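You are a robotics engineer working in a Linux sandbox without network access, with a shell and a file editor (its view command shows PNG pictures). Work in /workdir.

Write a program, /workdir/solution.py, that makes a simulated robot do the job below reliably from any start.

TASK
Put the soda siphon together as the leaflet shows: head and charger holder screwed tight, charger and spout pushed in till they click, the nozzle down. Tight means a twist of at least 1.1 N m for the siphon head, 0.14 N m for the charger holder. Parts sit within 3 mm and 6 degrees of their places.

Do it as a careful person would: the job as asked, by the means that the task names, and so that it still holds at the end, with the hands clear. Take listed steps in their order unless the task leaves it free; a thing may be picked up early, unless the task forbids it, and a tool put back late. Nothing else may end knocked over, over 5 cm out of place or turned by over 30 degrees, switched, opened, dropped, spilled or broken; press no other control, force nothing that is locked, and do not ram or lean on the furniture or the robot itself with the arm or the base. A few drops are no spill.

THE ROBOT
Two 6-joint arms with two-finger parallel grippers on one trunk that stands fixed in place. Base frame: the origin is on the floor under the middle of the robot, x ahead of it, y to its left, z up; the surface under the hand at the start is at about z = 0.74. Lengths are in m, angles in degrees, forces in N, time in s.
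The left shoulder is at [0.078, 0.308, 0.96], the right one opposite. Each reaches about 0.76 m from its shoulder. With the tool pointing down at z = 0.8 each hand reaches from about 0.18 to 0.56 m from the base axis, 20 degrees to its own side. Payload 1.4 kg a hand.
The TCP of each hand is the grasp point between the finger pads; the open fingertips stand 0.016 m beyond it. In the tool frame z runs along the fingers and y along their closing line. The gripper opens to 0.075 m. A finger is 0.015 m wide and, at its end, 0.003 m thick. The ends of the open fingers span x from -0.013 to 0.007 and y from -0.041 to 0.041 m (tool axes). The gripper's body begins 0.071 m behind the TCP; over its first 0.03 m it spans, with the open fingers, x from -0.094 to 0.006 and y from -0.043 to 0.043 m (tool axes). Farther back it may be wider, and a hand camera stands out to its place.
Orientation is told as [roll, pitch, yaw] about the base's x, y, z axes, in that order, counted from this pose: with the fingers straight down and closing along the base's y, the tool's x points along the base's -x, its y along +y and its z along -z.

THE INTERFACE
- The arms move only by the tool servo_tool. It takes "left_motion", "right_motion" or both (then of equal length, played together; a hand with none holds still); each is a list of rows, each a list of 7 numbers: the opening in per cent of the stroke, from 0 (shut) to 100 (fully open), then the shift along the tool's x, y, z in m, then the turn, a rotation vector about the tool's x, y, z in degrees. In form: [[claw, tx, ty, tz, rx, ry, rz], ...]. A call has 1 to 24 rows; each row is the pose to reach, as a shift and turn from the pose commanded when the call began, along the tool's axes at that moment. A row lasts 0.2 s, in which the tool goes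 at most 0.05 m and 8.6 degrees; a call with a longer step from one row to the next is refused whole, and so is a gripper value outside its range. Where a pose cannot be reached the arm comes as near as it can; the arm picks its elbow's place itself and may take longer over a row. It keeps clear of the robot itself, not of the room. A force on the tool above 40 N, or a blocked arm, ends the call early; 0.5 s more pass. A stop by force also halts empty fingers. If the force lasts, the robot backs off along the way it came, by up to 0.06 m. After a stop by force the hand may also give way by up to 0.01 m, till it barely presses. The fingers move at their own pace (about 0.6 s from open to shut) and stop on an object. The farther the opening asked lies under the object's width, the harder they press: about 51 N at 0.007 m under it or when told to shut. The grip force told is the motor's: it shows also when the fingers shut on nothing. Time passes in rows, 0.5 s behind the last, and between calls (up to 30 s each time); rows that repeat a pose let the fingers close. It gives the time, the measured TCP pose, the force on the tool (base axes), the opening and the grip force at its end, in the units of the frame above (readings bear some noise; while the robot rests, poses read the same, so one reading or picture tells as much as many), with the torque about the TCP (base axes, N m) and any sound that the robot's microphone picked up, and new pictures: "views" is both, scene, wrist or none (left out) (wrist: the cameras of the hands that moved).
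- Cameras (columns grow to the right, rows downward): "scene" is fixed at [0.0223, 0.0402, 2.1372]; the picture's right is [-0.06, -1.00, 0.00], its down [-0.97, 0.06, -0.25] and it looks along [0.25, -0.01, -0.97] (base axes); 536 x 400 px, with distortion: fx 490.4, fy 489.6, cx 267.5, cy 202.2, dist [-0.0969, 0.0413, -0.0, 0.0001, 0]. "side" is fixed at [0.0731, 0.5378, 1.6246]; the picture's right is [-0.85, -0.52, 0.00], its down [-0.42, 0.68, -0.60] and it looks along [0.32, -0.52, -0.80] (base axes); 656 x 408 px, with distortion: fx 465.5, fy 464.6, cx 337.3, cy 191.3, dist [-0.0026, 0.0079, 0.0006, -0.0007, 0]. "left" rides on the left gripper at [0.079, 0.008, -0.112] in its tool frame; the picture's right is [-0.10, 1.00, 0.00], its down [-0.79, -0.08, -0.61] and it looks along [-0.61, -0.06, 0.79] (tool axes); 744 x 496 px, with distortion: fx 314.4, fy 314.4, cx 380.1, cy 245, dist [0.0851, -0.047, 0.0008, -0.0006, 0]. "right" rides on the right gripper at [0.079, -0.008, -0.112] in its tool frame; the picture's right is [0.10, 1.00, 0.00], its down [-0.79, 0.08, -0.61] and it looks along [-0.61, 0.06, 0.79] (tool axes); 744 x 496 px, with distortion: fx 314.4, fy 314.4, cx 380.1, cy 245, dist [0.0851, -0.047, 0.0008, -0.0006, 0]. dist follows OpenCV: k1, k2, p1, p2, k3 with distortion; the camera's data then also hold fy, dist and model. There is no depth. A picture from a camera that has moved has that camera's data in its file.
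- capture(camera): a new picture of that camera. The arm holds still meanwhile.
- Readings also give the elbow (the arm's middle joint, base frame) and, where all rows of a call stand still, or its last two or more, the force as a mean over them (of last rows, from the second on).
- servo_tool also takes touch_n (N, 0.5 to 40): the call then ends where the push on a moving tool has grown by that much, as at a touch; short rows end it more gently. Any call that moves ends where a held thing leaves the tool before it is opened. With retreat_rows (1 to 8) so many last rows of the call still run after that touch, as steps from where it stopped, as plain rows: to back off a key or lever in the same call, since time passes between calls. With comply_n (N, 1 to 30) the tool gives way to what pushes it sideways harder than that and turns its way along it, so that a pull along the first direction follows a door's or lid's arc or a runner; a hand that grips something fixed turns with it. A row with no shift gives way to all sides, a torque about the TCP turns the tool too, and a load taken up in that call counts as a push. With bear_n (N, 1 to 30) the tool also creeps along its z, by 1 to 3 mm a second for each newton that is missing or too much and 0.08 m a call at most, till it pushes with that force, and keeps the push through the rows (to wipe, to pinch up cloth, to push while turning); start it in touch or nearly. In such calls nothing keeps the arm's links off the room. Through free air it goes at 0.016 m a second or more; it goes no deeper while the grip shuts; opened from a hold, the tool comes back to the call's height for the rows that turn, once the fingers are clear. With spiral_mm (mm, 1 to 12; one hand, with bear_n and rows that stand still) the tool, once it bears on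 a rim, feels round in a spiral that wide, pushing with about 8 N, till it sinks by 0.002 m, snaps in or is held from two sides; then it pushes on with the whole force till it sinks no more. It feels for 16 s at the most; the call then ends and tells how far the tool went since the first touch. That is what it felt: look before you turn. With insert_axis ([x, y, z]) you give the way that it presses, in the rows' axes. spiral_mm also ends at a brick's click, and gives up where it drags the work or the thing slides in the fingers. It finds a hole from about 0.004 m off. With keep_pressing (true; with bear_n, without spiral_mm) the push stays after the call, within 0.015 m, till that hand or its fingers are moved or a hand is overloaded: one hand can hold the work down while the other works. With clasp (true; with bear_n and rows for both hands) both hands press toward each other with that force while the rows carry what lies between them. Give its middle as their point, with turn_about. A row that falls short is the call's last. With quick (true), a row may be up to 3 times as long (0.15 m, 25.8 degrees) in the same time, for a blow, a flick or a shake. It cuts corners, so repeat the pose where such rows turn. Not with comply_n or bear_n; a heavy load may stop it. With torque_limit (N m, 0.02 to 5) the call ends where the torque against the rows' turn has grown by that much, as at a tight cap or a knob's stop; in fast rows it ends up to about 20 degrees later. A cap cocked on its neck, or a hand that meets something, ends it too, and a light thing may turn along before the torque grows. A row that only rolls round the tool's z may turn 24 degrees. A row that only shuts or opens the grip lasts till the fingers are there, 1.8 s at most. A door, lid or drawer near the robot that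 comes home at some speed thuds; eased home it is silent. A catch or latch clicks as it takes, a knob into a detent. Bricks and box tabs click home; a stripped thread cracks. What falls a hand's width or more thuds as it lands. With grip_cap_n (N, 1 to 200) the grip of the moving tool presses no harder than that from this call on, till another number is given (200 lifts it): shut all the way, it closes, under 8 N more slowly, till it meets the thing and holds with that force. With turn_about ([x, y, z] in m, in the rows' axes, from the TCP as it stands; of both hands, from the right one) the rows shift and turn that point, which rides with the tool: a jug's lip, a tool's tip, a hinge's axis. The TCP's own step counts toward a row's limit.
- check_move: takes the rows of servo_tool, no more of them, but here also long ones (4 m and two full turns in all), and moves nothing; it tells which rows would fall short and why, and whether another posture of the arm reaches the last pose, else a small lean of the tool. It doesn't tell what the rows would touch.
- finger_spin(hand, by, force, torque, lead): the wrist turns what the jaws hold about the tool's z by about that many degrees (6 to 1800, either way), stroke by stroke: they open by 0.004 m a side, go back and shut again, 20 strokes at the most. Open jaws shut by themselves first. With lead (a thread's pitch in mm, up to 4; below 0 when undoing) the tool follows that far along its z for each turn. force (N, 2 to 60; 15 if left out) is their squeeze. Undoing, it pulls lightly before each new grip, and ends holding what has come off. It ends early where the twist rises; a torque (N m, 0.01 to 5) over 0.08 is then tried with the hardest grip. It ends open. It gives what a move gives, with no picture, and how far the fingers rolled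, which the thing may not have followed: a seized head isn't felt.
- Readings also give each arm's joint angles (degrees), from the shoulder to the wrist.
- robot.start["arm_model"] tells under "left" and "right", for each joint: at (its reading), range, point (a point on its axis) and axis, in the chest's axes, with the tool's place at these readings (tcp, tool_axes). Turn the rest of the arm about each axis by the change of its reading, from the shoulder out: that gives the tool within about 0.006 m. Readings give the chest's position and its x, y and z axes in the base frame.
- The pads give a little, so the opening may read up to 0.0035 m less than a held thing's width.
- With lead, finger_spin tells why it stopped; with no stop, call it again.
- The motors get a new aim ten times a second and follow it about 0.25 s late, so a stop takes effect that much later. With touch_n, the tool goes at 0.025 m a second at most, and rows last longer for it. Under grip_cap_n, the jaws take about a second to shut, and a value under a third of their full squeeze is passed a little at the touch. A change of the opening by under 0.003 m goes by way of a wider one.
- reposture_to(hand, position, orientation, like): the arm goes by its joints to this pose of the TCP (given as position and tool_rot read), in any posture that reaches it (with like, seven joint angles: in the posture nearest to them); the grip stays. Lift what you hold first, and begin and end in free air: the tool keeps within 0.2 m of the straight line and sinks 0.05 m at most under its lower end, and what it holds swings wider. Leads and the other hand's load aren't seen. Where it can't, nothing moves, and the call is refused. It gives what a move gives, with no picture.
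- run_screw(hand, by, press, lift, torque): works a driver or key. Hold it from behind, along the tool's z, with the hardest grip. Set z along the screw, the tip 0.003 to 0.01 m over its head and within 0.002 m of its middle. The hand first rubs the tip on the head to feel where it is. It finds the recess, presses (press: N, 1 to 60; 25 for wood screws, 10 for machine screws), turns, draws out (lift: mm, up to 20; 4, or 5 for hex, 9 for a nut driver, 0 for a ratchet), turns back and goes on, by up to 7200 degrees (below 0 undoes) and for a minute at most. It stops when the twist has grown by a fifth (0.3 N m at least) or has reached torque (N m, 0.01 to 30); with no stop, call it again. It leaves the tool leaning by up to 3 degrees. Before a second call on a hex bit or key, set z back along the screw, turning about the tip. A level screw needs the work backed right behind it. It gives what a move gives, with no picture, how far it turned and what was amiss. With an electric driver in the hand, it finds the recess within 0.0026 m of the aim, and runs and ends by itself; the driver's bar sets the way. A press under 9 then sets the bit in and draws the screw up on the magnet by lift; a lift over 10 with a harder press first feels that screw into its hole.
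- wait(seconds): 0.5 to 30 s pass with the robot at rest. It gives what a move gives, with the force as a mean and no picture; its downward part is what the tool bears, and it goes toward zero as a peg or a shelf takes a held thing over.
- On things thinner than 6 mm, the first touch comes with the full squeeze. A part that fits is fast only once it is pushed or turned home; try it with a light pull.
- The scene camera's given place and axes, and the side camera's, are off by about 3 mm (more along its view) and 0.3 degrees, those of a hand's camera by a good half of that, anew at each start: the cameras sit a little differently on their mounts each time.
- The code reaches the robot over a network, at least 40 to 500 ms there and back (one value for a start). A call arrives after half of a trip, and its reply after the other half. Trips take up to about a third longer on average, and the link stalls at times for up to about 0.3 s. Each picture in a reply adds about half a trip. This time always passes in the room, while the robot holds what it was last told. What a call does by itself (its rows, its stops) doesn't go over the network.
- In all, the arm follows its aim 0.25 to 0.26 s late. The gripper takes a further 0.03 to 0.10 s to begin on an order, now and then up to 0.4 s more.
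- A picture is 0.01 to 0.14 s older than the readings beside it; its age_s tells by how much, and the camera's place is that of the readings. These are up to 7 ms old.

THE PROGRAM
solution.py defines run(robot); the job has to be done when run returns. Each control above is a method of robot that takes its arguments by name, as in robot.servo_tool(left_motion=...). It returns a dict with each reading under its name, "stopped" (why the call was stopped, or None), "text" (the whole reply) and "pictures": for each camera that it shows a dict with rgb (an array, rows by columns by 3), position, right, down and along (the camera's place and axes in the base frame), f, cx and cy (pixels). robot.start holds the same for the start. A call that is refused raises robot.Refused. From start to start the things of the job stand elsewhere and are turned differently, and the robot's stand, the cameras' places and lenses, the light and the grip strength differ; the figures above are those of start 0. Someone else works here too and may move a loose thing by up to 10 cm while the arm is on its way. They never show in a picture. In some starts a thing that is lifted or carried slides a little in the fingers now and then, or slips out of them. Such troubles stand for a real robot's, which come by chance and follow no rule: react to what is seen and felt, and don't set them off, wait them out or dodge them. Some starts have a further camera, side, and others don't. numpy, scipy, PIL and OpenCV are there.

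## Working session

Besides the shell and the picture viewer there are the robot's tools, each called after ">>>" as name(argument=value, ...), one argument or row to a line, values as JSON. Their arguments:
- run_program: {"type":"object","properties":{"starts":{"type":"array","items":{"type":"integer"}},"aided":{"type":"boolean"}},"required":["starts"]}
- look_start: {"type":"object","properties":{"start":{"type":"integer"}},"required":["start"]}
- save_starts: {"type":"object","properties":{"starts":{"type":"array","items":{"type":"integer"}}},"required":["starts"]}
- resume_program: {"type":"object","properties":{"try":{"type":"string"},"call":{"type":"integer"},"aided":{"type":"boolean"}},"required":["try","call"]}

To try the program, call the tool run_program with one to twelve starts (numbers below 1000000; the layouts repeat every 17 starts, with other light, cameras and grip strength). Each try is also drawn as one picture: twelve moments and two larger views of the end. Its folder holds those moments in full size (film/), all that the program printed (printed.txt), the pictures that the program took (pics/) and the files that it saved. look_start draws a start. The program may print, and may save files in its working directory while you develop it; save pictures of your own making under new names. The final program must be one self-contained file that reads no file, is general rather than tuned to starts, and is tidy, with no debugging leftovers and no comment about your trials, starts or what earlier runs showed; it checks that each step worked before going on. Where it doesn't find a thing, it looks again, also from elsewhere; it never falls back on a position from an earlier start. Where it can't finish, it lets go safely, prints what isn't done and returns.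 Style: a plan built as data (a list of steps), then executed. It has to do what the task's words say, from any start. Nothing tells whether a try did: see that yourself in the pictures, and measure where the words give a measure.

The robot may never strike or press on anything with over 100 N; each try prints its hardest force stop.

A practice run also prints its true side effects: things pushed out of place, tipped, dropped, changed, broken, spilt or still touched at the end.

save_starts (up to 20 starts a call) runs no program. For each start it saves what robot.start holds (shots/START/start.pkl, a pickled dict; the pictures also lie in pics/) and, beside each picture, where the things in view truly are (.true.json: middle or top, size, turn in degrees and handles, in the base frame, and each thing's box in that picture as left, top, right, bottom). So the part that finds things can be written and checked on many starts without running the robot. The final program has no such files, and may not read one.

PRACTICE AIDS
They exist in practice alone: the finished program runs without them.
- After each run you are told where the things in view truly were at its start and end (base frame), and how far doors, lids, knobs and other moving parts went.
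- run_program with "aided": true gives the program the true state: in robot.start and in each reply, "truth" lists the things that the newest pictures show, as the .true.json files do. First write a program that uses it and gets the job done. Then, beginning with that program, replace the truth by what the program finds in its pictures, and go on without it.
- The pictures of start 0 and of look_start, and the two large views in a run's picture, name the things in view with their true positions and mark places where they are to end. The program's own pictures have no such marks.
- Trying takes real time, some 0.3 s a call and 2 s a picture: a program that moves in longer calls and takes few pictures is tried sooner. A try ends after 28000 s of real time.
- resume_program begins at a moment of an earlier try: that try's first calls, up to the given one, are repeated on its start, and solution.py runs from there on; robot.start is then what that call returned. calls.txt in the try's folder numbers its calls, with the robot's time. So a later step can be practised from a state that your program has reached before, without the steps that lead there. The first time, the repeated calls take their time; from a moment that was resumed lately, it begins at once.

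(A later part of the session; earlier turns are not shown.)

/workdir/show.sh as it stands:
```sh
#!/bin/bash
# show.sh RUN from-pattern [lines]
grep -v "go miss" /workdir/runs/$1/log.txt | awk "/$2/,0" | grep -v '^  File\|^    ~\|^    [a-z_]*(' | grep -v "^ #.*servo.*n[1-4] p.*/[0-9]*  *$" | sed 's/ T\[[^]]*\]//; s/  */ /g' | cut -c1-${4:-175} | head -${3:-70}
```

>>> run_program(
  starts=[34,47,52,55,57,58,61,66],
  aided=true,
)

```text
start 34: the program ran to its end; ended at 1099 s after 547 calls; force stops 0; side effects: siphon spout on the floor; picture: runs/032_start34/film.png
truly, at the start (base frame, m): siphon foot middle [0.489, -0.088, 0.751], turned 30.0 degrees; siphon bottle middle [0.423, 0.121, 0.822], turned 33.0 degrees; neck sleeve middle [0.487, 0.026, 0.768], turned -180.0 degrees; riser tube middle [0.552, 0.033, 0.75], turned -172.0 degrees; head gasket middle [0.537, 0.142, 0.743], turned 130.0 degrees; siphon head middle [0.352, -0.027, 0.774], turned 160.0 degrees; siphon spout middle [0.319, -0.327, 0.778], turned -104.0 degrees; soda charger middle [0.485, -0.351, 0.772], turned 150.0 degrees; charger holder middle [0.517, -0.209, 0.777], turned -31.0 degrees; ice block middle [0.31, 0.47, 0.757], turned -96.0 degrees; drying block middle [0.329, -0.278, 0.76], turned -104.0 degrees; ice block middle [0.31, 0.53, 0.757], turned -82.0 degrees; gold shaker tin middle [0.415, 0.535, 0.795], turned -90.0 degrees; ice dish middle [0.31, 0.5, 0.744], turned -90.0 degrees; gold strainer lid middle [0.415, 0.43, 0.764], turned -90.0 degrees; gold shaker cap middle [0.51, 0.43, 0.751], turned -90.0 degrees
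truly, at the end (base frame, m): siphon foot middle [0.312, -0.127, 0.751], turned -142.0 degrees; siphon bottle middle [0.312, -0.127, 0.827], turned 77.0 degrees; neck sleeve middle [0.312, -0.127, 0.888], turned -36.0 degrees; riser tube middle [0.312, -0.127, 0.851], turned 119.0 degrees; head gasket middle [0.312, -0.127, 0.924], turned -95.0 degrees; siphon head middle [0.336, -0.131, 0.932], turned -43.0 degrees; siphon spout middle [-0.265, 0.1, 0.006], turned -149.0 degrees; soda charger middle [0.485, -0.351, 0.772], turned 150.0 degrees; charger holder middle [0.517, -0.209, 0.777], turned -31.0 degrees; drying block middle [0.33, -0.279, 0.76], turned -103.0 degrees; garnish tin middle [0.295, -0.59, 0.752], turned -90.0 degrees; leaflet middle [0.691, -0.024, 0.873], turned -90.0 degrees; gin flask middle [0.225, -0.674, 0.751], turned -86.0 degrees; syrup flask middle [0.365, -0.676, 0.751], turned -93.0 degrees
#154 the gasket has slipped out of the fingers
#198 the head has slipped out of the fingers
#397 the right hand cannot reach its goal
#438 the spout has slipped out of the fingers
#481 there is no place to put the spout down
#491 there is no place to put the spout down
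#502 there is no place to put the spout down
#516 there is no place to put the spout down
#526 there is no place to put the spout down
#537 there is no place to put the spout down
#547 there is no place to put the spout down
FAILED 9 fit ['spout']

start 47: the program ran to its end; ended at 412 s after 225 calls; force stops 0; side effects: none; picture: runs/032_start47/film.png
truly, at the start (base frame, m): siphon foot middle [0.273, -0.053, 0.751], turned -178.0 degrees; siphon bottle middle [0.332, 0.1, 0.822], turned -17.0 degrees; neck sleeve middle [0.254, 0.093, 0.768], turned 16.0 degrees; riser tube middle [0.422, -0.013, 0.75], turned 7.0 degrees; head gasket middle [0.427, -0.11, 0.743], turned 165.0 degrees; siphon head middle [0.417, -0.4, 0.774], turned -160.0 degrees; siphon spout middle [0.327, -0.285, 0.778], turned -63.0 degrees; soda charger middle [0.2, -0.3, 0.772], turned -37.0 degrees; charger holder middle [0.185, -0.235, 0.777], turned -86.0 degrees; drying block middle [0.302, -0.241, 0.76], turned -63.0 degrees; leaflet middle [0.586, -0.058, 0.873], turned -93.0 degrees; garnish tin middle [0.195, -0.59, 0.752], turned -90.0 degrees; syrup flask middle [0.265, -0.676, 0.751], turned -93.0 degrees
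truly, at the end (base frame, m): siphon foot middle [0.308, -0.056, 0.751], turned -15.0 degrees; siphon bottle middle [0.308, -0.055, 0.827], turned -15.0 degrees; neck sleeve middle [0.308, -0.056, 0.888], turned -15.0 degrees; riser tube middle [0.428, -0.015, 0.75], turned 4.0 degrees; head gasket middle [0.427, -0.11, 0.743], turned 165.0 degrees; siphon head middle [0.417, -0.4, 0.774], turned -160.0 degrees; siphon spout middle [0.327, -0.285, 0.778], turned -63.0 degrees; soda charger middle [0.2, -0.3, 0.772], turned -37.0 degrees; charger holder middle [0.185, -0.235, 0.777], turned -86.0 degrees; leaflet middle [0.586, -0.058, 0.873], turned -93.0 degrees; drying block middle [0.302, -0.241, 0.76], turned -63.0 degrees; garnish tin middle [0.195, -0.59, 0.752], turned -90.0 degrees; gold shaker cap middle [0.41, 0.43, 0.751], turned -90.0 degrees; gold strainer lid middle [0.315, 0.43, 0.764], turned -90.0 degrees; syrup flask middle [0.265, -0.676, 0.751], turned -93.0 degrees; gin flask middle [0.125, -0.674, 0.751], turned -86.0 degrees
#51 the bottle has slipped out of the fingers
#74 the bottle did not stay where it was put
#156 the fingers did not close on the tube
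#165 the fingers did not close on the tube
#174 the fingers did not close on the tube
#182 the fingers did not close on the tube
#191 the fingers did not close on the tube
#208 the fingers did not close on the tube
#216 the fingers did not close on the tube
#225 the fingers did not close on the tube
FAILED 4 fit ['tube']

start 52: the program ran to its end; ended at 1104 s after 543 calls; force stops 0; side effects: siphon head is still touched; siphon spout is still touched; picture: runs/032_start52/film.png
truly, at the start (base frame, m): siphon foot middle [0.402, 0.065, 0.751], turned -123.0 degrees; siphon bottle middle [0.341, 0.203, 0.822], turned 44.0 degrees; neck sleeve middle [0.324, -0.047, 0.768], turned 25.0 degrees; riser tube middle [0.366, -0.161, 0.827], turned 62.0 degrees; head gasket middle [0.364, 0.323, 0.743], turned 93.0 degrees; siphon head middle [0.469, -0.163, 0.774], turned 173.0 degrees; siphon spout middle [0.353, -0.231, 0.778], turned -92.0 degrees; soda charger middle [0.375, -0.046, 0.772], turned -41.0 degrees; charger holder middle [0.489, -0.279, 0.777], turned -12.0 degrees; drying block middle [0.353, -0.181, 0.76], turned -92.0 degrees; leaflet middle [0.644, 0.03, 0.873], turned -90.0 degrees; garnish tin middle [0.245, -0.49, 0.752], turned -90.0 degrees; syrup flask middle [0.315, -0.576, 0.751], turned -93.0 degrees
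truly, at the end (base frame, m): siphon foot middle [0.269, -0.056, 0.751], turned 16.0 degrees; siphon bottle middle [0.269, -0.057, 0.827], turned -49.0 degrees; neck sleeve middle [0.27, -0.057, 0.888], turned -106.0 degrees; riser tube middle [0.27, -0.057, 0.851], turned 5.0 degrees; siphon head middle [0.293, -0.055, 0.932], turned -29.0 degrees; siphon spout middle [0.249, -0.334, 0.984], turned 155.0 degrees; soda charger middle [0.375, -0.046, 0.772], turned -41.0 degrees; charger holder middle [0.489, -0.279, 0.777], turned -12.0 degrees; drying block middle [0.352, -0.181, 0.76], turned -92.0 degrees; garnish tin middle [0.245, -0.49, 0.752], turned -90.0 degrees; syrup flask middle [0.315, -0.576, 0.751], turned -93.0 degrees; gin flask middle [0.175, -0.574, 0.751], turned -86.0 degrees; leaflet middle [0.651, 0.033, 0.873], turned -89.0 degrees; blue pizza box inner wall middle [0.245, -0.684, 0.741], turned to 0.0 degrees (shut 90.0, open 0.0); blue pizza box wall top middle [0.245, -0.712, 0.741], turned to -0.0 degrees (shut 90.0, open 0.0)
truly, parts that move: blue pizza box inner wall turns from 90 (shut) to 0 (open) degrees: 0 at the start, 0 to 0 on the way, 0 at the end; blue pizza box wall top turns from 90 (shut) to 0 (open) degrees: -0 at the start, -0 to -0 on the way, -0 at the end
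#73 the bottle has slipped out of the fingers
#155 the tube has slipped out of the fingers
#204 the gasket has slipped out of the fingers
#254 the head has slipped out of the fingers
#486 the spout has slipped out of the fingers
#543 the spout cannot be put down as it is held
#543 there is no place to put the spout down
#543 there is no place to put the spout down
#543 there is no place to put the spout down
#543 there is no place to put the spout down
#543 there is no place to put the spout down
#543 there is no place to put the spout down
FAILED 9 fit ['spout']

start 55: the program ran to its end; ended at 983 s after 518 calls; force stops 0; side effects: none; picture: runs/032_start55/film.png
truly, at the start (base frame, m): siphon foot middle [0.364, -0.025, 0.751], turned -167.0 degrees; siphon bottle middle [0.482, 0.119, 0.822], turned 11.0 degrees; neck sleeve middle [0.265, -0.057, 0.768], turned 164.0 degrees; riser tube middle [0.513, -0.473, 0.75], turned -177.0 degrees; head gasket middle [0.276, 0.126, 0.743], turned -23.0 degrees; siphon head middle [0.46, -0.204, 0.774], turned -73.0 degrees; siphon spout middle [0.351, -0.302, 0.778], turned -90.0 degrees; soda charger middle [0.347, -0.11, 0.772], turned 10.0 degrees; charger holder middle [0.232, -0.269, 0.777], turned -88.0 degrees; drying block middle [0.349, -0.252, 0.76], turned -90.0 degrees; leaflet middle [0.644, -0.12, 0.873], turned -90.0 degrees; gold strainer lid middle [0.365, 0.38, 0.764], turned -90.0 degrees; garnish tin middle [0.245, -0.64, 0.752], turned -90.0 degrees
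truly, at the end (base frame, m): siphon foot middle [0.273, -0.053, 0.751], turned 55.0 degrees; siphon bottle middle [0.273, -0.052, 0.827], turned -73.0 degrees; neck sleeve middle [0.273, -0.053, 0.888], turned -2.0 degrees; riser tube middle [0.272, -0.052, 0.851], turned 91.0 degrees; head gasket middle [0.275, -0.051, 0.935], turned -36.0 degrees; siphon head middle [0.46, -0.204, 0.774], turned -73.0 degrees; siphon spout middle [0.351, -0.302, 0.778], turned -90.0 degrees; soda charger middle [0.347, -0.11, 0.772], turned 10.0 degrees; charger holder middle [0.232, -0.269, 0.777], turned -88.0 degrees; drying block middle [0.349, -0.252, 0.76], turned -90.0 degrees; ice block middle [0.26, 0.42, 0.757], turned -96.0 degrees; gold strainer lid middle [0.365, 0.38, 0.764], turned -90.0 degrees; ice block middle [0.26, 0.48, 0.757], turned -82.0 degrees; ice dish middle [0.26, 0.45, 0.744], turned -90.0 degrees; gold shaker tin middle [0.365, 0.485, 0.795], turned -90.0 degrees; gold shaker cap middle [0.46, 0.38, 0.751], turned -90.0 degrees
#72 the bottle has slipped out of the fingers
#104 the bottle has slipped out of the fingers
#116 the bottle is not where it was
#245 the gasket has slipped out of the fingers
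#284 the gasket is nowhere to be seen
#323 the gasket is nowhere to be seen
#362 the gasket is nowhere to be seen
#401 the gasket is nowhere to be seen
#440 the gasket is nowhere to be seen
#479 the gasket is nowhere to be seen
#518 the gasket is nowhere to be seen
FAILED 5 fit ['gasket']

start 57: the program ran to its end; ended at 310 s after 164 calls; force stops 0; side effects: none; picture: runs/032_start57/film.png
truly, at the start (base frame, m): siphon foot middle [0.455, 0.031, 0.751], turned 145.0 degrees; siphon bottle middle [0.417, 0.171, 0.822], turned 57.0 degrees; neck sleeve middle [0.276, 0.137, 0.768], turned -176.0 degrees; riser tube middle [0.282, -0.057, 0.75], turned 32.0 degrees; head gasket middle [0.476, 0.332, 0.743], turned -158.0 degrees; siphon head middle [0.345, -0.35, 0.774], turned -166.0 degrees; siphon spout middle [0.432, -0.193, 0.778], turned -80.0 degrees; soda charger middle [0.494, -0.269, 0.772], turned 72.0 degrees; charger holder middle [0.504, -0.117, 0.777], turned 13.0 degrees; garnish tin middle [0.245, -0.54, 0.752], turned -90.0 degrees; syrup flask middle [0.316, -0.625, 0.751], turned -93.0 degrees; gin flask middle [0.176, -0.624, 0.751], turned -86.0 degrees; gold strainer lid middle [0.365, 0.48, 0.764], turned -90.0 degrees; blue pizza box inner wall middle [0.245, -0.734, 0.741], turned to 0.0 degrees (shut 90.0, open 0.0); gold shaker cap middle [0.46, 0.48, 0.751], turned -90.0 degrees; blue pizza box wall top middle [0.245, -0.762, 0.741], turned to -0.0 degrees (shut 90.0, open 0.0)
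truly, at the end (base frame, m): siphon foot middle [0.338, -0.014, 0.751], turned -159.0 degrees; siphon bottle middle [0.338, -0.014, 0.827], turned -173.0 degrees; neck sleeve middle [0.337, -0.014, 0.888], turned 23.0 degrees; riser tube middle [0.3, -0.042, 0.75], turned -133.0 degrees; head gasket middle [0.476, 0.332, 0.743], turned -158.0 degrees; siphon head middle [0.345, -0.35, 0.774], turned -166.0 degrees; siphon spout middle [0.432, -0.193, 0.778], turned -80.0 degrees; soda charger middle [0.494, -0.269, 0.772], turned 72.0 degrees; charger holder middle [0.504, -0.117, 0.777], turned 13.0 degrees; gold strainer lid middle [0.365, 0.48, 0.764], turned -90.0 degrees; ice block middle [0.26, 0.52, 0.757], turned -96.0 degrees; garnish tin middle [0.245, -0.54, 0.752], turned -90.0 degrees; ice dish middle [0.26, 0.55, 0.744], turned -90.0 degrees; gold shaker tin middle [0.365, 0.585, 0.795], turned -90.0 degrees; gold shaker cap middle [0.46, 0.48, 0.751], turned -90.0 degrees; drying block middle [0.421, -0.145, 0.76], turned -80.0 degrees
truly, parts that move: blue pizza box inner wall turns from 90 (shut) to 0 (open) degrees: 0 at the start, 0 to 0 on the way, 0 at the end; blue pizza box wall top turns from 90 (shut) to 0 (open) degrees: -0 at the start, -0 to -0 on the way, -0 at the end
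#30 the foot has slipped out of the fingers
#67 the bottle has slipped out of the fingers
#156 the tube has slipped out of the fingers
#163 there is no place to put the tube down
#163 there is no place to put the tube down
#163 there is no place to put the tube down
#164 there is no place to put the tube down
#164 there is no place to put the tube down
#164 there is no place to put the tube down
#164 there is no place to put the tube down
FAILED 4 fit ['tube']

start 58: the program ran to its end; ended at 752 s after 271 calls; force stops 0; side effects: none; picture: runs/032_start58/film.png
truly, at the start (base frame, m): siphon foot middle [0.49, 0.238, 0.751], turned 0.0 degrees; siphon bottle middle [0.423, 0.108, 0.822], turned 120.0 degrees; neck sleeve middle [0.236, 0.137, 0.768], turned -34.0 degrees; riser tube middle [0.283, -0.057, 0.75], turned -145.0 degrees; head gasket middle [0.25, 0.032, 0.743], turned -14.0 degrees; siphon head middle [0.39, -0.007, 0.774], turned 91.0 degrees; siphon spout middle [0.342, -0.27, 0.778], turned -90.0 degrees; soda charger middle [0.416, -0.138, 0.772], turned -41.0 degrees; charger holder middle [0.254, -0.191, 0.777], turned -71.0 degrees; drying block middle [0.34, -0.22, 0.76], turned -90.0 degrees; gold strainer lid middle [0.365, 0.48, 0.764], turned -90.0 degrees; gold shaker cap middle [0.46, 0.48, 0.751], turned -90.0 degrees; leaflet middle [0.644, -0.02, 0.873], turned -90.0 degrees; ice block middle [0.26, 0.52, 0.757], turned -96.0 degrees; ice dish middle [0.26, 0.55, 0.744], turned -90.0 degrees; gold shaker tin middle [0.365, 0.585, 0.795], turned -90.0 degrees
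truly, at the end (base frame, m): siphon foot middle [0.278, -0.067, 0.751], turned 129.0 degrees; siphon bottle middle [0.278, -0.067, 0.827], turned -59.0 degrees; neck sleeve middle [0.277, -0.067, 0.888], turned -20.0 degrees; riser tube middle [0.278, -0.067, 0.851], turned -38.0 degrees; head gasket middle [0.278, -0.067, 0.924], turned 42.0 degrees; siphon head middle [0.682, 0.332, 0.777], turned -79.0 degrees; siphon spout middle [0.342, -0.27, 0.778], turned -90.0 degrees; soda charger middle [0.416, -0.138, 0.772], turned -41.0 degrees; charger holder middle [0.254, -0.191, 0.777], turned -71.0 degrees; drying block middle [0.34, -0.22, 0.76], turned -90.0 degrees; gold strainer lid middle [0.365, 0.48, 0.764], turned -90.0 degrees; ice block middle [0.26, 0.52, 0.757], turned -96.0 degrees; garnish tin middle [0.245, -0.54, 0.752], turned -90.0 degrees; ice dish middle [0.26, 0.55, 0.744], turned -90.0 degrees; ice block middle [0.26, 0.58, 0.757], turned -82.0 degrees; gold shaker tin middle [0.365, 0.585, 0.795], turned -90.0 degrees
#34 the tube has slipped out of the fingers
#101 the sleeve has slipped out of the fingers
#202 the gasket has slipped out of the fingers
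#254 the head has slipped out of the fingers
#270 there is no place to put the head down
#270 there is no place to put the head down
#270 there is no place to put the head down
#271 there is no place to put the head down
#271 there is no place to put the head down
#271 there is no place to put the head down
#271 there is no place to put the head down
FAILED 6 fit ['head']

start 61: the program ran to its end; ended at 533 s after 259 calls; force stops 0; side effects: none; picture: runs/032_start61/film.png
truly, at the start (base frame, m): siphon foot middle [0.361, 0.085, 0.751], turned 22.0 degrees; siphon bottle middle [0.492, 0.141, 0.822], turned 92.0 degrees; neck sleeve middle [0.396, 0.19, 0.768], turned -155.0 degrees; riser tube middle [0.495, 0.039, 0.75], turned -43.0 degrees; head gasket middle [0.44, 0.304, 0.743], turned 43.0 degrees; siphon head middle [0.47, -0.118, 0.774], turned -6.0 degrees; siphon spout middle [0.362, -0.187, 0.778], turned -63.0 degrees; soda charger middle [0.443, -0.287, 0.772], turned -155.0 degrees; charger holder middle [0.531, -0.214, 0.777], turned 125.0 degrees; drying block middle [0.337, -0.143, 0.76], turned -63.0 degrees; leaflet middle [0.641, 0.037, 0.873], turned -90.0 degrees; garnish tin middle [0.245, -0.49, 0.752], turned -90.0 degrees; gold strainer lid middle [0.365, 0.53, 0.764], turned -90.0 degrees
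truly, at the end (base frame, m): siphon foot middle [0.338, -0.005, 0.751], turned 87.0 degrees; siphon bottle middle [0.338, -0.004, 0.827], turned 111.0 degrees; neck sleeve middle [0.338, -0.004, 0.888], turned -56.0 degrees; riser tube middle [0.338, -0.004, 0.851], turned 105.0 degrees; head gasket middle [0.338, -0.004, 0.924], turned 143.0 degrees; siphon head middle [0.505, -0.261, 0.768], turned 160.0 degrees; siphon spout middle [0.361, -0.187, 0.778], turned -63.0 degrees; soda charger middle [0.443, -0.287, 0.772], turned -155.0 degrees; charger holder middle [0.559, -0.22, 0.777], turned 123.0 degrees; garnish tin middle [0.245, -0.49, 0.752], turned -90.0 degrees; gold strainer lid middle [0.365, 0.53, 0.764], turned -90.0 degrees; drying block middle [0.337, -0.143, 0.76], turned -63.0 degrees; ice block middle [0.26, 0.57, 0.757], turned -96.0 degrees; syrup flask middle [0.315, -0.576, 0.751], turned -93.0 degrees; gin flask middle [0.175, -0.574, 0.751], turned -86.0 degrees; ice dish middle [0.26, 0.6, 0.744], turned -90.0 degrees
truly, parts that move: blue pizza box inner wall turns from 90 (shut) to 0 (open) degrees: 0 at the start, 0 to 0 on the way, 0 at the end; blue pizza box wall top turns from 90 (shut) to 0 (open) degrees: -0 at the start, -0 to -0 on the way, -0 at the end
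#85 the sleeve has slipped out of the fingers
#136 the tube has moved
#199 the gasket has slipped out of the fingers
#249 the head has slipped out of the fingers
#258 there is no place to put the head down
#258 there is no place to put the head down
#258 there is no place to put the head down
#259 there is no place to put the head down
#259 there is no place to put the head down
#259 there is no place to put the head down
#259 there is no place to put the head down
FAILED 6 fit ['head']

start 66: the program ran to its end; ended at 1026 s after 501 calls; force stops 0; side effects: siphon bottle is still touched; siphon gasket does not stay where it was left; siphon head does not stay where it was left; picture: runs/032_start66/film.png
truly, at the start (base frame, m): siphon foot middle [0.397, 0.108, 0.751], turned 67.0 degrees; siphon bottle middle [0.283, 0.077, 0.822], turned -76.0 degrees; neck sleeve middle [0.202, 0.062, 0.768], turned -29.0 degrees; riser tube middle [0.358, -0.043, 0.75], turned 71.0 degrees; head gasket middle [0.208, 0.166, 0.743], turned 58.0 degrees; siphon head middle [0.439, -0.217, 0.774], turned 170.0 degrees; siphon spout middle [0.292, -0.22, 0.778], turned -90.0 degrees; soda charger middle [0.253, -0.28, 0.772], turned 77.0 degrees; charger holder middle [0.238, -0.006, 0.777], turned 72.0 degrees; drying block middle [0.29, -0.17, 0.76], turned -90.0 degrees; leaflet middle [0.583, 0.104, 0.873], turned -90.0 degrees
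truly, at the end (base frame, m): siphon foot middle [0.395, 0.06, 0.751], turned 135.0 degrees; siphon bottle middle [0.404, 0.168, 0.771], turned -61.0 degrees; neck sleeve middle [0.35, 0.142, 0.768], turned -61.0 degrees; riser tube middle [0.383, 0.157, 0.767], turned -64.0 degrees; head gasket middle [0.316, 0.126, 0.767], turned 112.0 degrees; siphon head middle [0.306, 0.13, 0.79], turned -71.0 degrees; siphon spout middle [0.291, -0.222, 0.778], turned -90.0 degrees; soda charger middle [0.253, -0.28, 0.772], turned 77.0 degrees; charger holder middle [0.238, -0.006, 0.777], turned 72.0 degrees; drying block middle [0.289, -0.172, 0.76], turned -90.0 degrees; leaflet middle [0.6, 0.11, 0.873], turned -91.0 degrees; garnish tin middle [0.195, -0.49, 0.752], turned -90.0 degrees; syrup flask middle [0.265, -0.576, 0.751], turned -93.0 degrees; gin flask middle [0.125, -0.574, 0.751], turned -86.0 degrees; blue pizza box inner wall middle [0.195, -0.684, 0.741], turned to 0.0 degrees (shut 90.0, open 0.0)
truly, parts that move: blue pizza box inner wall turns from 90 (shut) to 0 (open) degrees: 0 at the start, 0 to 0 on the way, 0 at the end; blue pizza box wall top turns from 90 (shut) to 0 (open) degrees: -0 at the start, -0 to -0 on the way, -0 at the end
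#31 the tube has slipped out of the fingers
#67 the bottle has slipped out of the fingers
#82 the bottle is not where it was
#136 the sleeve has slipped out of the fingers
#431 the head binds before it is down
#456 the head binds before it is down
#478 the head binds before it is down
#481 the head is not where it was
#492 the bottle is not where it was
#495 the bottle is not where it was
#498 the bottle is not where it was
#501 the bottle is not where it was
FAILED 7 screw ['head']
```

```bash
cd /workdir; grep "DROP" runs/032_*/log.txt | cut -c1-150; ./show.sh 032_start47 "== step 4" 48
```

```text
runs/032_start34/log.txt:DROPS {'gasket': 7, 'head': 6, 'spout': 20, 'charger': 19}
runs/032_start34/log.txt:!! DROP gasket [534.6 125.3 791.6]
runs/032_start34/log.txt:!! DROP head [376.8  -9.9 779.6]
runs/032_start34/log.txt:!! DROP spout [ 264.5 -188.2  945.4]
runs/032_start47/log.txt:DROPS {'bottle': 10, 'gasket': 13, 'spout': 10, 'holder': 5}
runs/032_start47/log.txt:!! DROP bottle [326.6  32.1 789.8]
runs/032_start52/log.txt:DROPS {'bottle': 12, 'tube': 6, 'gasket': 6, 'head': 9, 'spout': 8, 'charger': 20, 'holder': 18}
runs/032_start52/log.txt:!! DROP bottle [338.7  78.9 815. ]
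runs/032_start52/log.txt:!! DROP tube [ 352.4 -193.6  790.1]
runs/032_start52/log.txt:!! DROP gasket [378.5 317.9 781.3]
runs/032_start52/log.txt:!! DROP head [ 519.9 -154.3  871.5]
runs/032_start52/log.txt:!! DROP spout [ 368.7 -225.4  841.9]
runs/032_start55/log.txt:DROPS {'bottle': 10, 'gasket': 13, 'spout': 10, 'holder': 5}
runs/032_start55/log.txt:!! DROP bottle [471.2 117.  777.1]
runs/032_start55/log.txt:!! DROP gasket [289.  -55.  982.3]
runs/032_start57/log.txt:DROPS {'bottle': 8, 'tube': 4, 'gasket': 4, 'head': 17, 'spout': 20}
runs/032_start57/log.txt:!! DROP bottle [409.3 151.1 775.9]
runs/032_start57/log.txt:!! DROP tube [239.8  14.8 788.7]
runs/032_start58/log.txt:DROPS {'sleeve': 12, 'tube': 15, 'gasket': 18, 'head': 17, 'spout': 6, 'holder': 14}
runs/032_start58/log.txt:!! DROP tube [345.   86.4 875.4]
runs/032_start58/log.txt:!! DROP sleeve [231.1 100.  826.8]
runs/032_start58/log.txt:!! DROP gasket [273.2   5.9 965.4]
runs/032_start58/log.txt:!! DROP head [ 338.9  -19.2 1023.2]
runs/032_start61/log.txt:DROPS {'sleeve': 11, 'gasket': 10, 'head': 14, 'charger': 5, 'holder': 9}
runs/032_start61/log.txt:!! DROP sleeve [409.9 126.6 892.2]
runs/032_start61/log.txt:!! DROP gasket [450.7 197.1 851.6]
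runs/032_start61/log.txt:!! DROP head [ 401.  -131.1  867.5]
runs/032_start66/log.txt:DROPS {'bottle': 14, 'sleeve': 7, 'tube': 9, 'spout': 18, 'charger': 5}
runs/032_start66/log.txt:!! DROP tube [317.   20.6 794.8]
runs/032_start66/log.txt:!! DROP bottle [319.1 -22.3 796.3]
runs/032_start66/log.txt:!! DROP sleeve [200.   80.3 844.7]
== step 4 fit ['tube'] after call 147 real 300s cpu 63
 TAKE tube left cost 2.9 grip (0, 0, 152.5) tilt 70 up 0.9
 #148 278s servo r n14 p[ 249.6 -348.3 1002.4] F[3.7 0.2 2.5] w47.2/0 
 #149 284s servo l n23 p[403.9 74. 812.1] F[-5.7 3.1 1. ] w49.6/0 
 #150 LOOK l tube=True left+0.70/1 bott+0.75/1 gask+0.37/1 foot+0.63/1 tube+0.34/2 hold+0.46/0
 #151 286s servo l n6 p[411.2 62.7 775.4] F[-5. 4.2 1.7] w49.6/0 
 #152 LOOK l tube=True left+0.64/1 gask?0.27/1 foot+0.65/1 tube+0.29/2
 trim True in 0 miss [ 0.2 -0.1 0.2] 0.2deg
 #156 293s servo l n6 p[404.5 68.2 793.7] F[-0.8 -0.8 -3.2] w49.3/0 
!! TROUBLE after call 156: the fingers did not close on the tube < fit take grasp
 foot on None [305. -56.3 740. ] tilt 0.1 yaw 46 true [0.308, -0.056, 0.751] z[0.74, 0.762] tilt 0 yaw -15.0
 bottle on foot [0.8 0.9 5.1] tilt 0.2 yaw -30 true [0.308, -0.055, 0.827] z[0.745, 0.91] tilt 0 yaw -15.0
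 sleeve on bottle [ 0.2 -0.2 115.3] tilt 0.1 yaw 0 true [0.308, -0.056, 0.888] z[0.86, 0.916] tilt 0 yaw -15.0
 TAKE tube left cost 2.9 grip (0, 0, 152.5) tilt 70 up 0.9
 #158 LOOK l tube=True left+0.70/0 gask?0.30/0 foot+0.62/1 tube+0.28/1 hold+0.38/0
 #159 298s servo l n6 p[412.7 65.4 777.5] F[0.4 0.6 2.8] w49.3/0 
 #160 LOOK l tube=True left+0.66/0 gask?0.23/2 foot+0.63/2 tube+0.32/2
 trim True in 1 miss [ 0.9 -0.3 -1.4] 0.4deg
 #165 307s servo l n6 p[411.4 69.5 798.6] F[ 5.1 -4. -1.9] w49.3/0 
!! TROUBLE after call 165: the fingers did not close on the tube < fit take grasp
 foot on None [304.8 -56.3 740. ] tilt 0.0 yaw 46 true [0.308, -0.056, 0.751] z[0.74, 0.762] tilt 0 yaw -15.0
 bottle on foot [0.8 0.9 5.1] tilt 0.2 yaw -30 true [0.308, -0.055, 0.827] z[0.745, 0.91] tilt 0 yaw -15.0
 sleeve on bottle [ 0.2 -0.2 115.3] tilt 0.1 yaw 0 true [0.308, -0.056, 0.888] z[0.86, 0.916] tilt 0 yaw -15.0
 TAKE tube left cost 2.9 grip (0, 0, 152.5) tilt 70 up 0.9
 #167 LOOK l tube=True left+0.67/0 gask?0.29/1 foot+0.63/1 tube+0.31/1 hold+0.40/0
 #168 312s servo l n6 p[413.5 68.8 774.2] F[-4.7 4.1 1.6] w49.3/0 
 #169 LOOK l tube=True left+0.66/0 gask?0.20/1 foot+0.66/2 tube+0.32/2
 trim True in 1 miss [ 0.3 -0.2 0.3] 0.4deg
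 #174 321s servo l n6 p[410.8 72.3 798. ] F[ 0.1 -1.5 -3.3] w49.1/0 
!! TROUBLE after call 174: the fingers did not close on the tube < fit take grasp
 foot on None [304.9 -56.3 740. ] tilt 0.0 yaw 46 true [0.308, -0.056, 0.751] z[0.74, 0.762] tilt 0 yaw -15.0
 bottle on foot [0.8 0.9 5.1] tilt 0.2 yaw -30 true [0.308, -0.055, 0.827] z[0.745, 0.91] tilt 0 yaw -15.0
 sleeve on bottle [ 0.2 -0.2 115.3] tilt 0.1 yaw 0 true [0.308, -0.056, 0.888] z[0.86, 0.916] tilt 0 yaw -15.0
 TAKE tube left cost 2.9 grip (0, 0, 152.5) tilt 70 up 0.9
 #176 LOOK l tube=True left+0.68/1 gask?0.23/0 foot+0.63/1 tube+0.31/0
 #177 325s servo l n6 p[414.9 67.2 773.4] F[-5.2 4.2 1.9] w49.1/0 
 #178 LOOK l tube=True left+0.66/0 gask!0.16/1 foot+0.66/1 tube+0.32/1
 trim True in 0 miss [0.3 0.2 1. ] 0.1deg
 #182 333s servo l n6 p[412.4 73.8 797.7] F[-0.5 -0.9 -3.4] w50.0/0 
!! TROUBLE after call 182: the fingers did not close on the tube < fit take grasp
 foot on None [305. -56.3 740. ] tilt 0.0 yaw 46 true [0.308, -0.056, 0.751] z[0.74, 0.762] tilt 0 yaw -15.0
 bottle on foot [0.8 0.9 5. ] tilt 0.2 yaw -30 true [0.308, -0.055, 0.827] z[0.745, 0.91] tilt 0 yaw -15.0
 sleeve on bottle [ 0.2 -0.2 115.3] tilt 0.1 yaw 0 true [0.308, -0.056, 0.888] z[0.86, 0.916] tilt 0 yaw -15.0
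 #183 337s servo l n18 p[ 250.1 350.7 1002.9] F[3. 0. 2.2] w50.0/0 
 TAKE tube left cost 2.9 grip (0, 0, 152.5) tilt 70 up 0.9
 #184 341s servo l n18 p[410.6 78.4 809.5] F[-6.1 3.2 0.4] w50.0/0 
 #185 LOOK l tube=True left+0.70/0 gask?0.25/0 foot+0.64/1 tube+0.32/0
 #186 346s servo l n6 p[417.9 67.5 772.7] F[-4.3 3.9 1. ] w50.0/0 
```

```bash
cd /workdir && grep -n "#15[2-6] " runs/032_start47/log.txt | cut -c1-200; grep -n "#16[1-5] " runs/032_start47/log.txt | cut -c1-200; python3 - <<'EOF'
import cv2, numpy as np
a=[cv2.imread(f'/workdir/runs/032_start47/v{n}.jpg') for n in (150,152,160,178)]
a=[x[200:900,300:1300] for x in a]
cv2.imwrite('/tmp/o.jpg',cv2.resize(np.vstack([np.hstack(a[:2]),np.hstack(a[2:])]),None,fx=.8,fy=.8))
EOF
```

```text
228: #152 LOOK l tube=True left+0.64/1 gask?0.27/1 foot+0.65/1 tube+0.29/2
229: #153 289s servo l n4 p[410.4  58.7 762.6] F[0.  0.9 2.8] T[0.08, 0.06, 0.08] w49.6/0   
232: #154 290s servo l n2 p[410.1  58.3 762.4] F[-0.8  0.8  2.3] T[0.04, -0.01, 0.1] w6.3/52   
233: #155 292s servo l n2 p[410.   58.3 762.3] F[-1.5  1.3  2.1] T[0.08, -0.04, 0.03] w49.3/0   
234: #156 293s servo l n6 p[404.5  68.2 793.7] F[-0.8 -0.8 -3.2] T[0.04, -0.04, 0.08] w49.3/0   
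246: #161 300s servo l n4 p[408.8  62.9 760.4] F[-5.1  4.   1.8] T[0.1, 0.03, 0.08] w49.3/0   
248: #162 302s servo l n3 p[411.4  60.7 760.8] F[-4.   3.3  1.3] T[0.09, 0.02, 0.06] w49.3/0   
250: #163 303s servo l n2 p[413.5  58.9 762.2] F[-4.3  3.6  1.8] T[0.07, 0.02, 0.06] w6.1/52   
251: #164 305s servo l n2 p[413.9  59.4 762.6] F[-0.3  0.2  0.4] T[0.02, 0.01, 0.02] w49.3/0   
252: #165 307s servo l n6 p[411.4  69.5 798.6] F[ 5.1 -4.  -1.9] T[0.01, -0.04, 0.07] w49.3/0   
```

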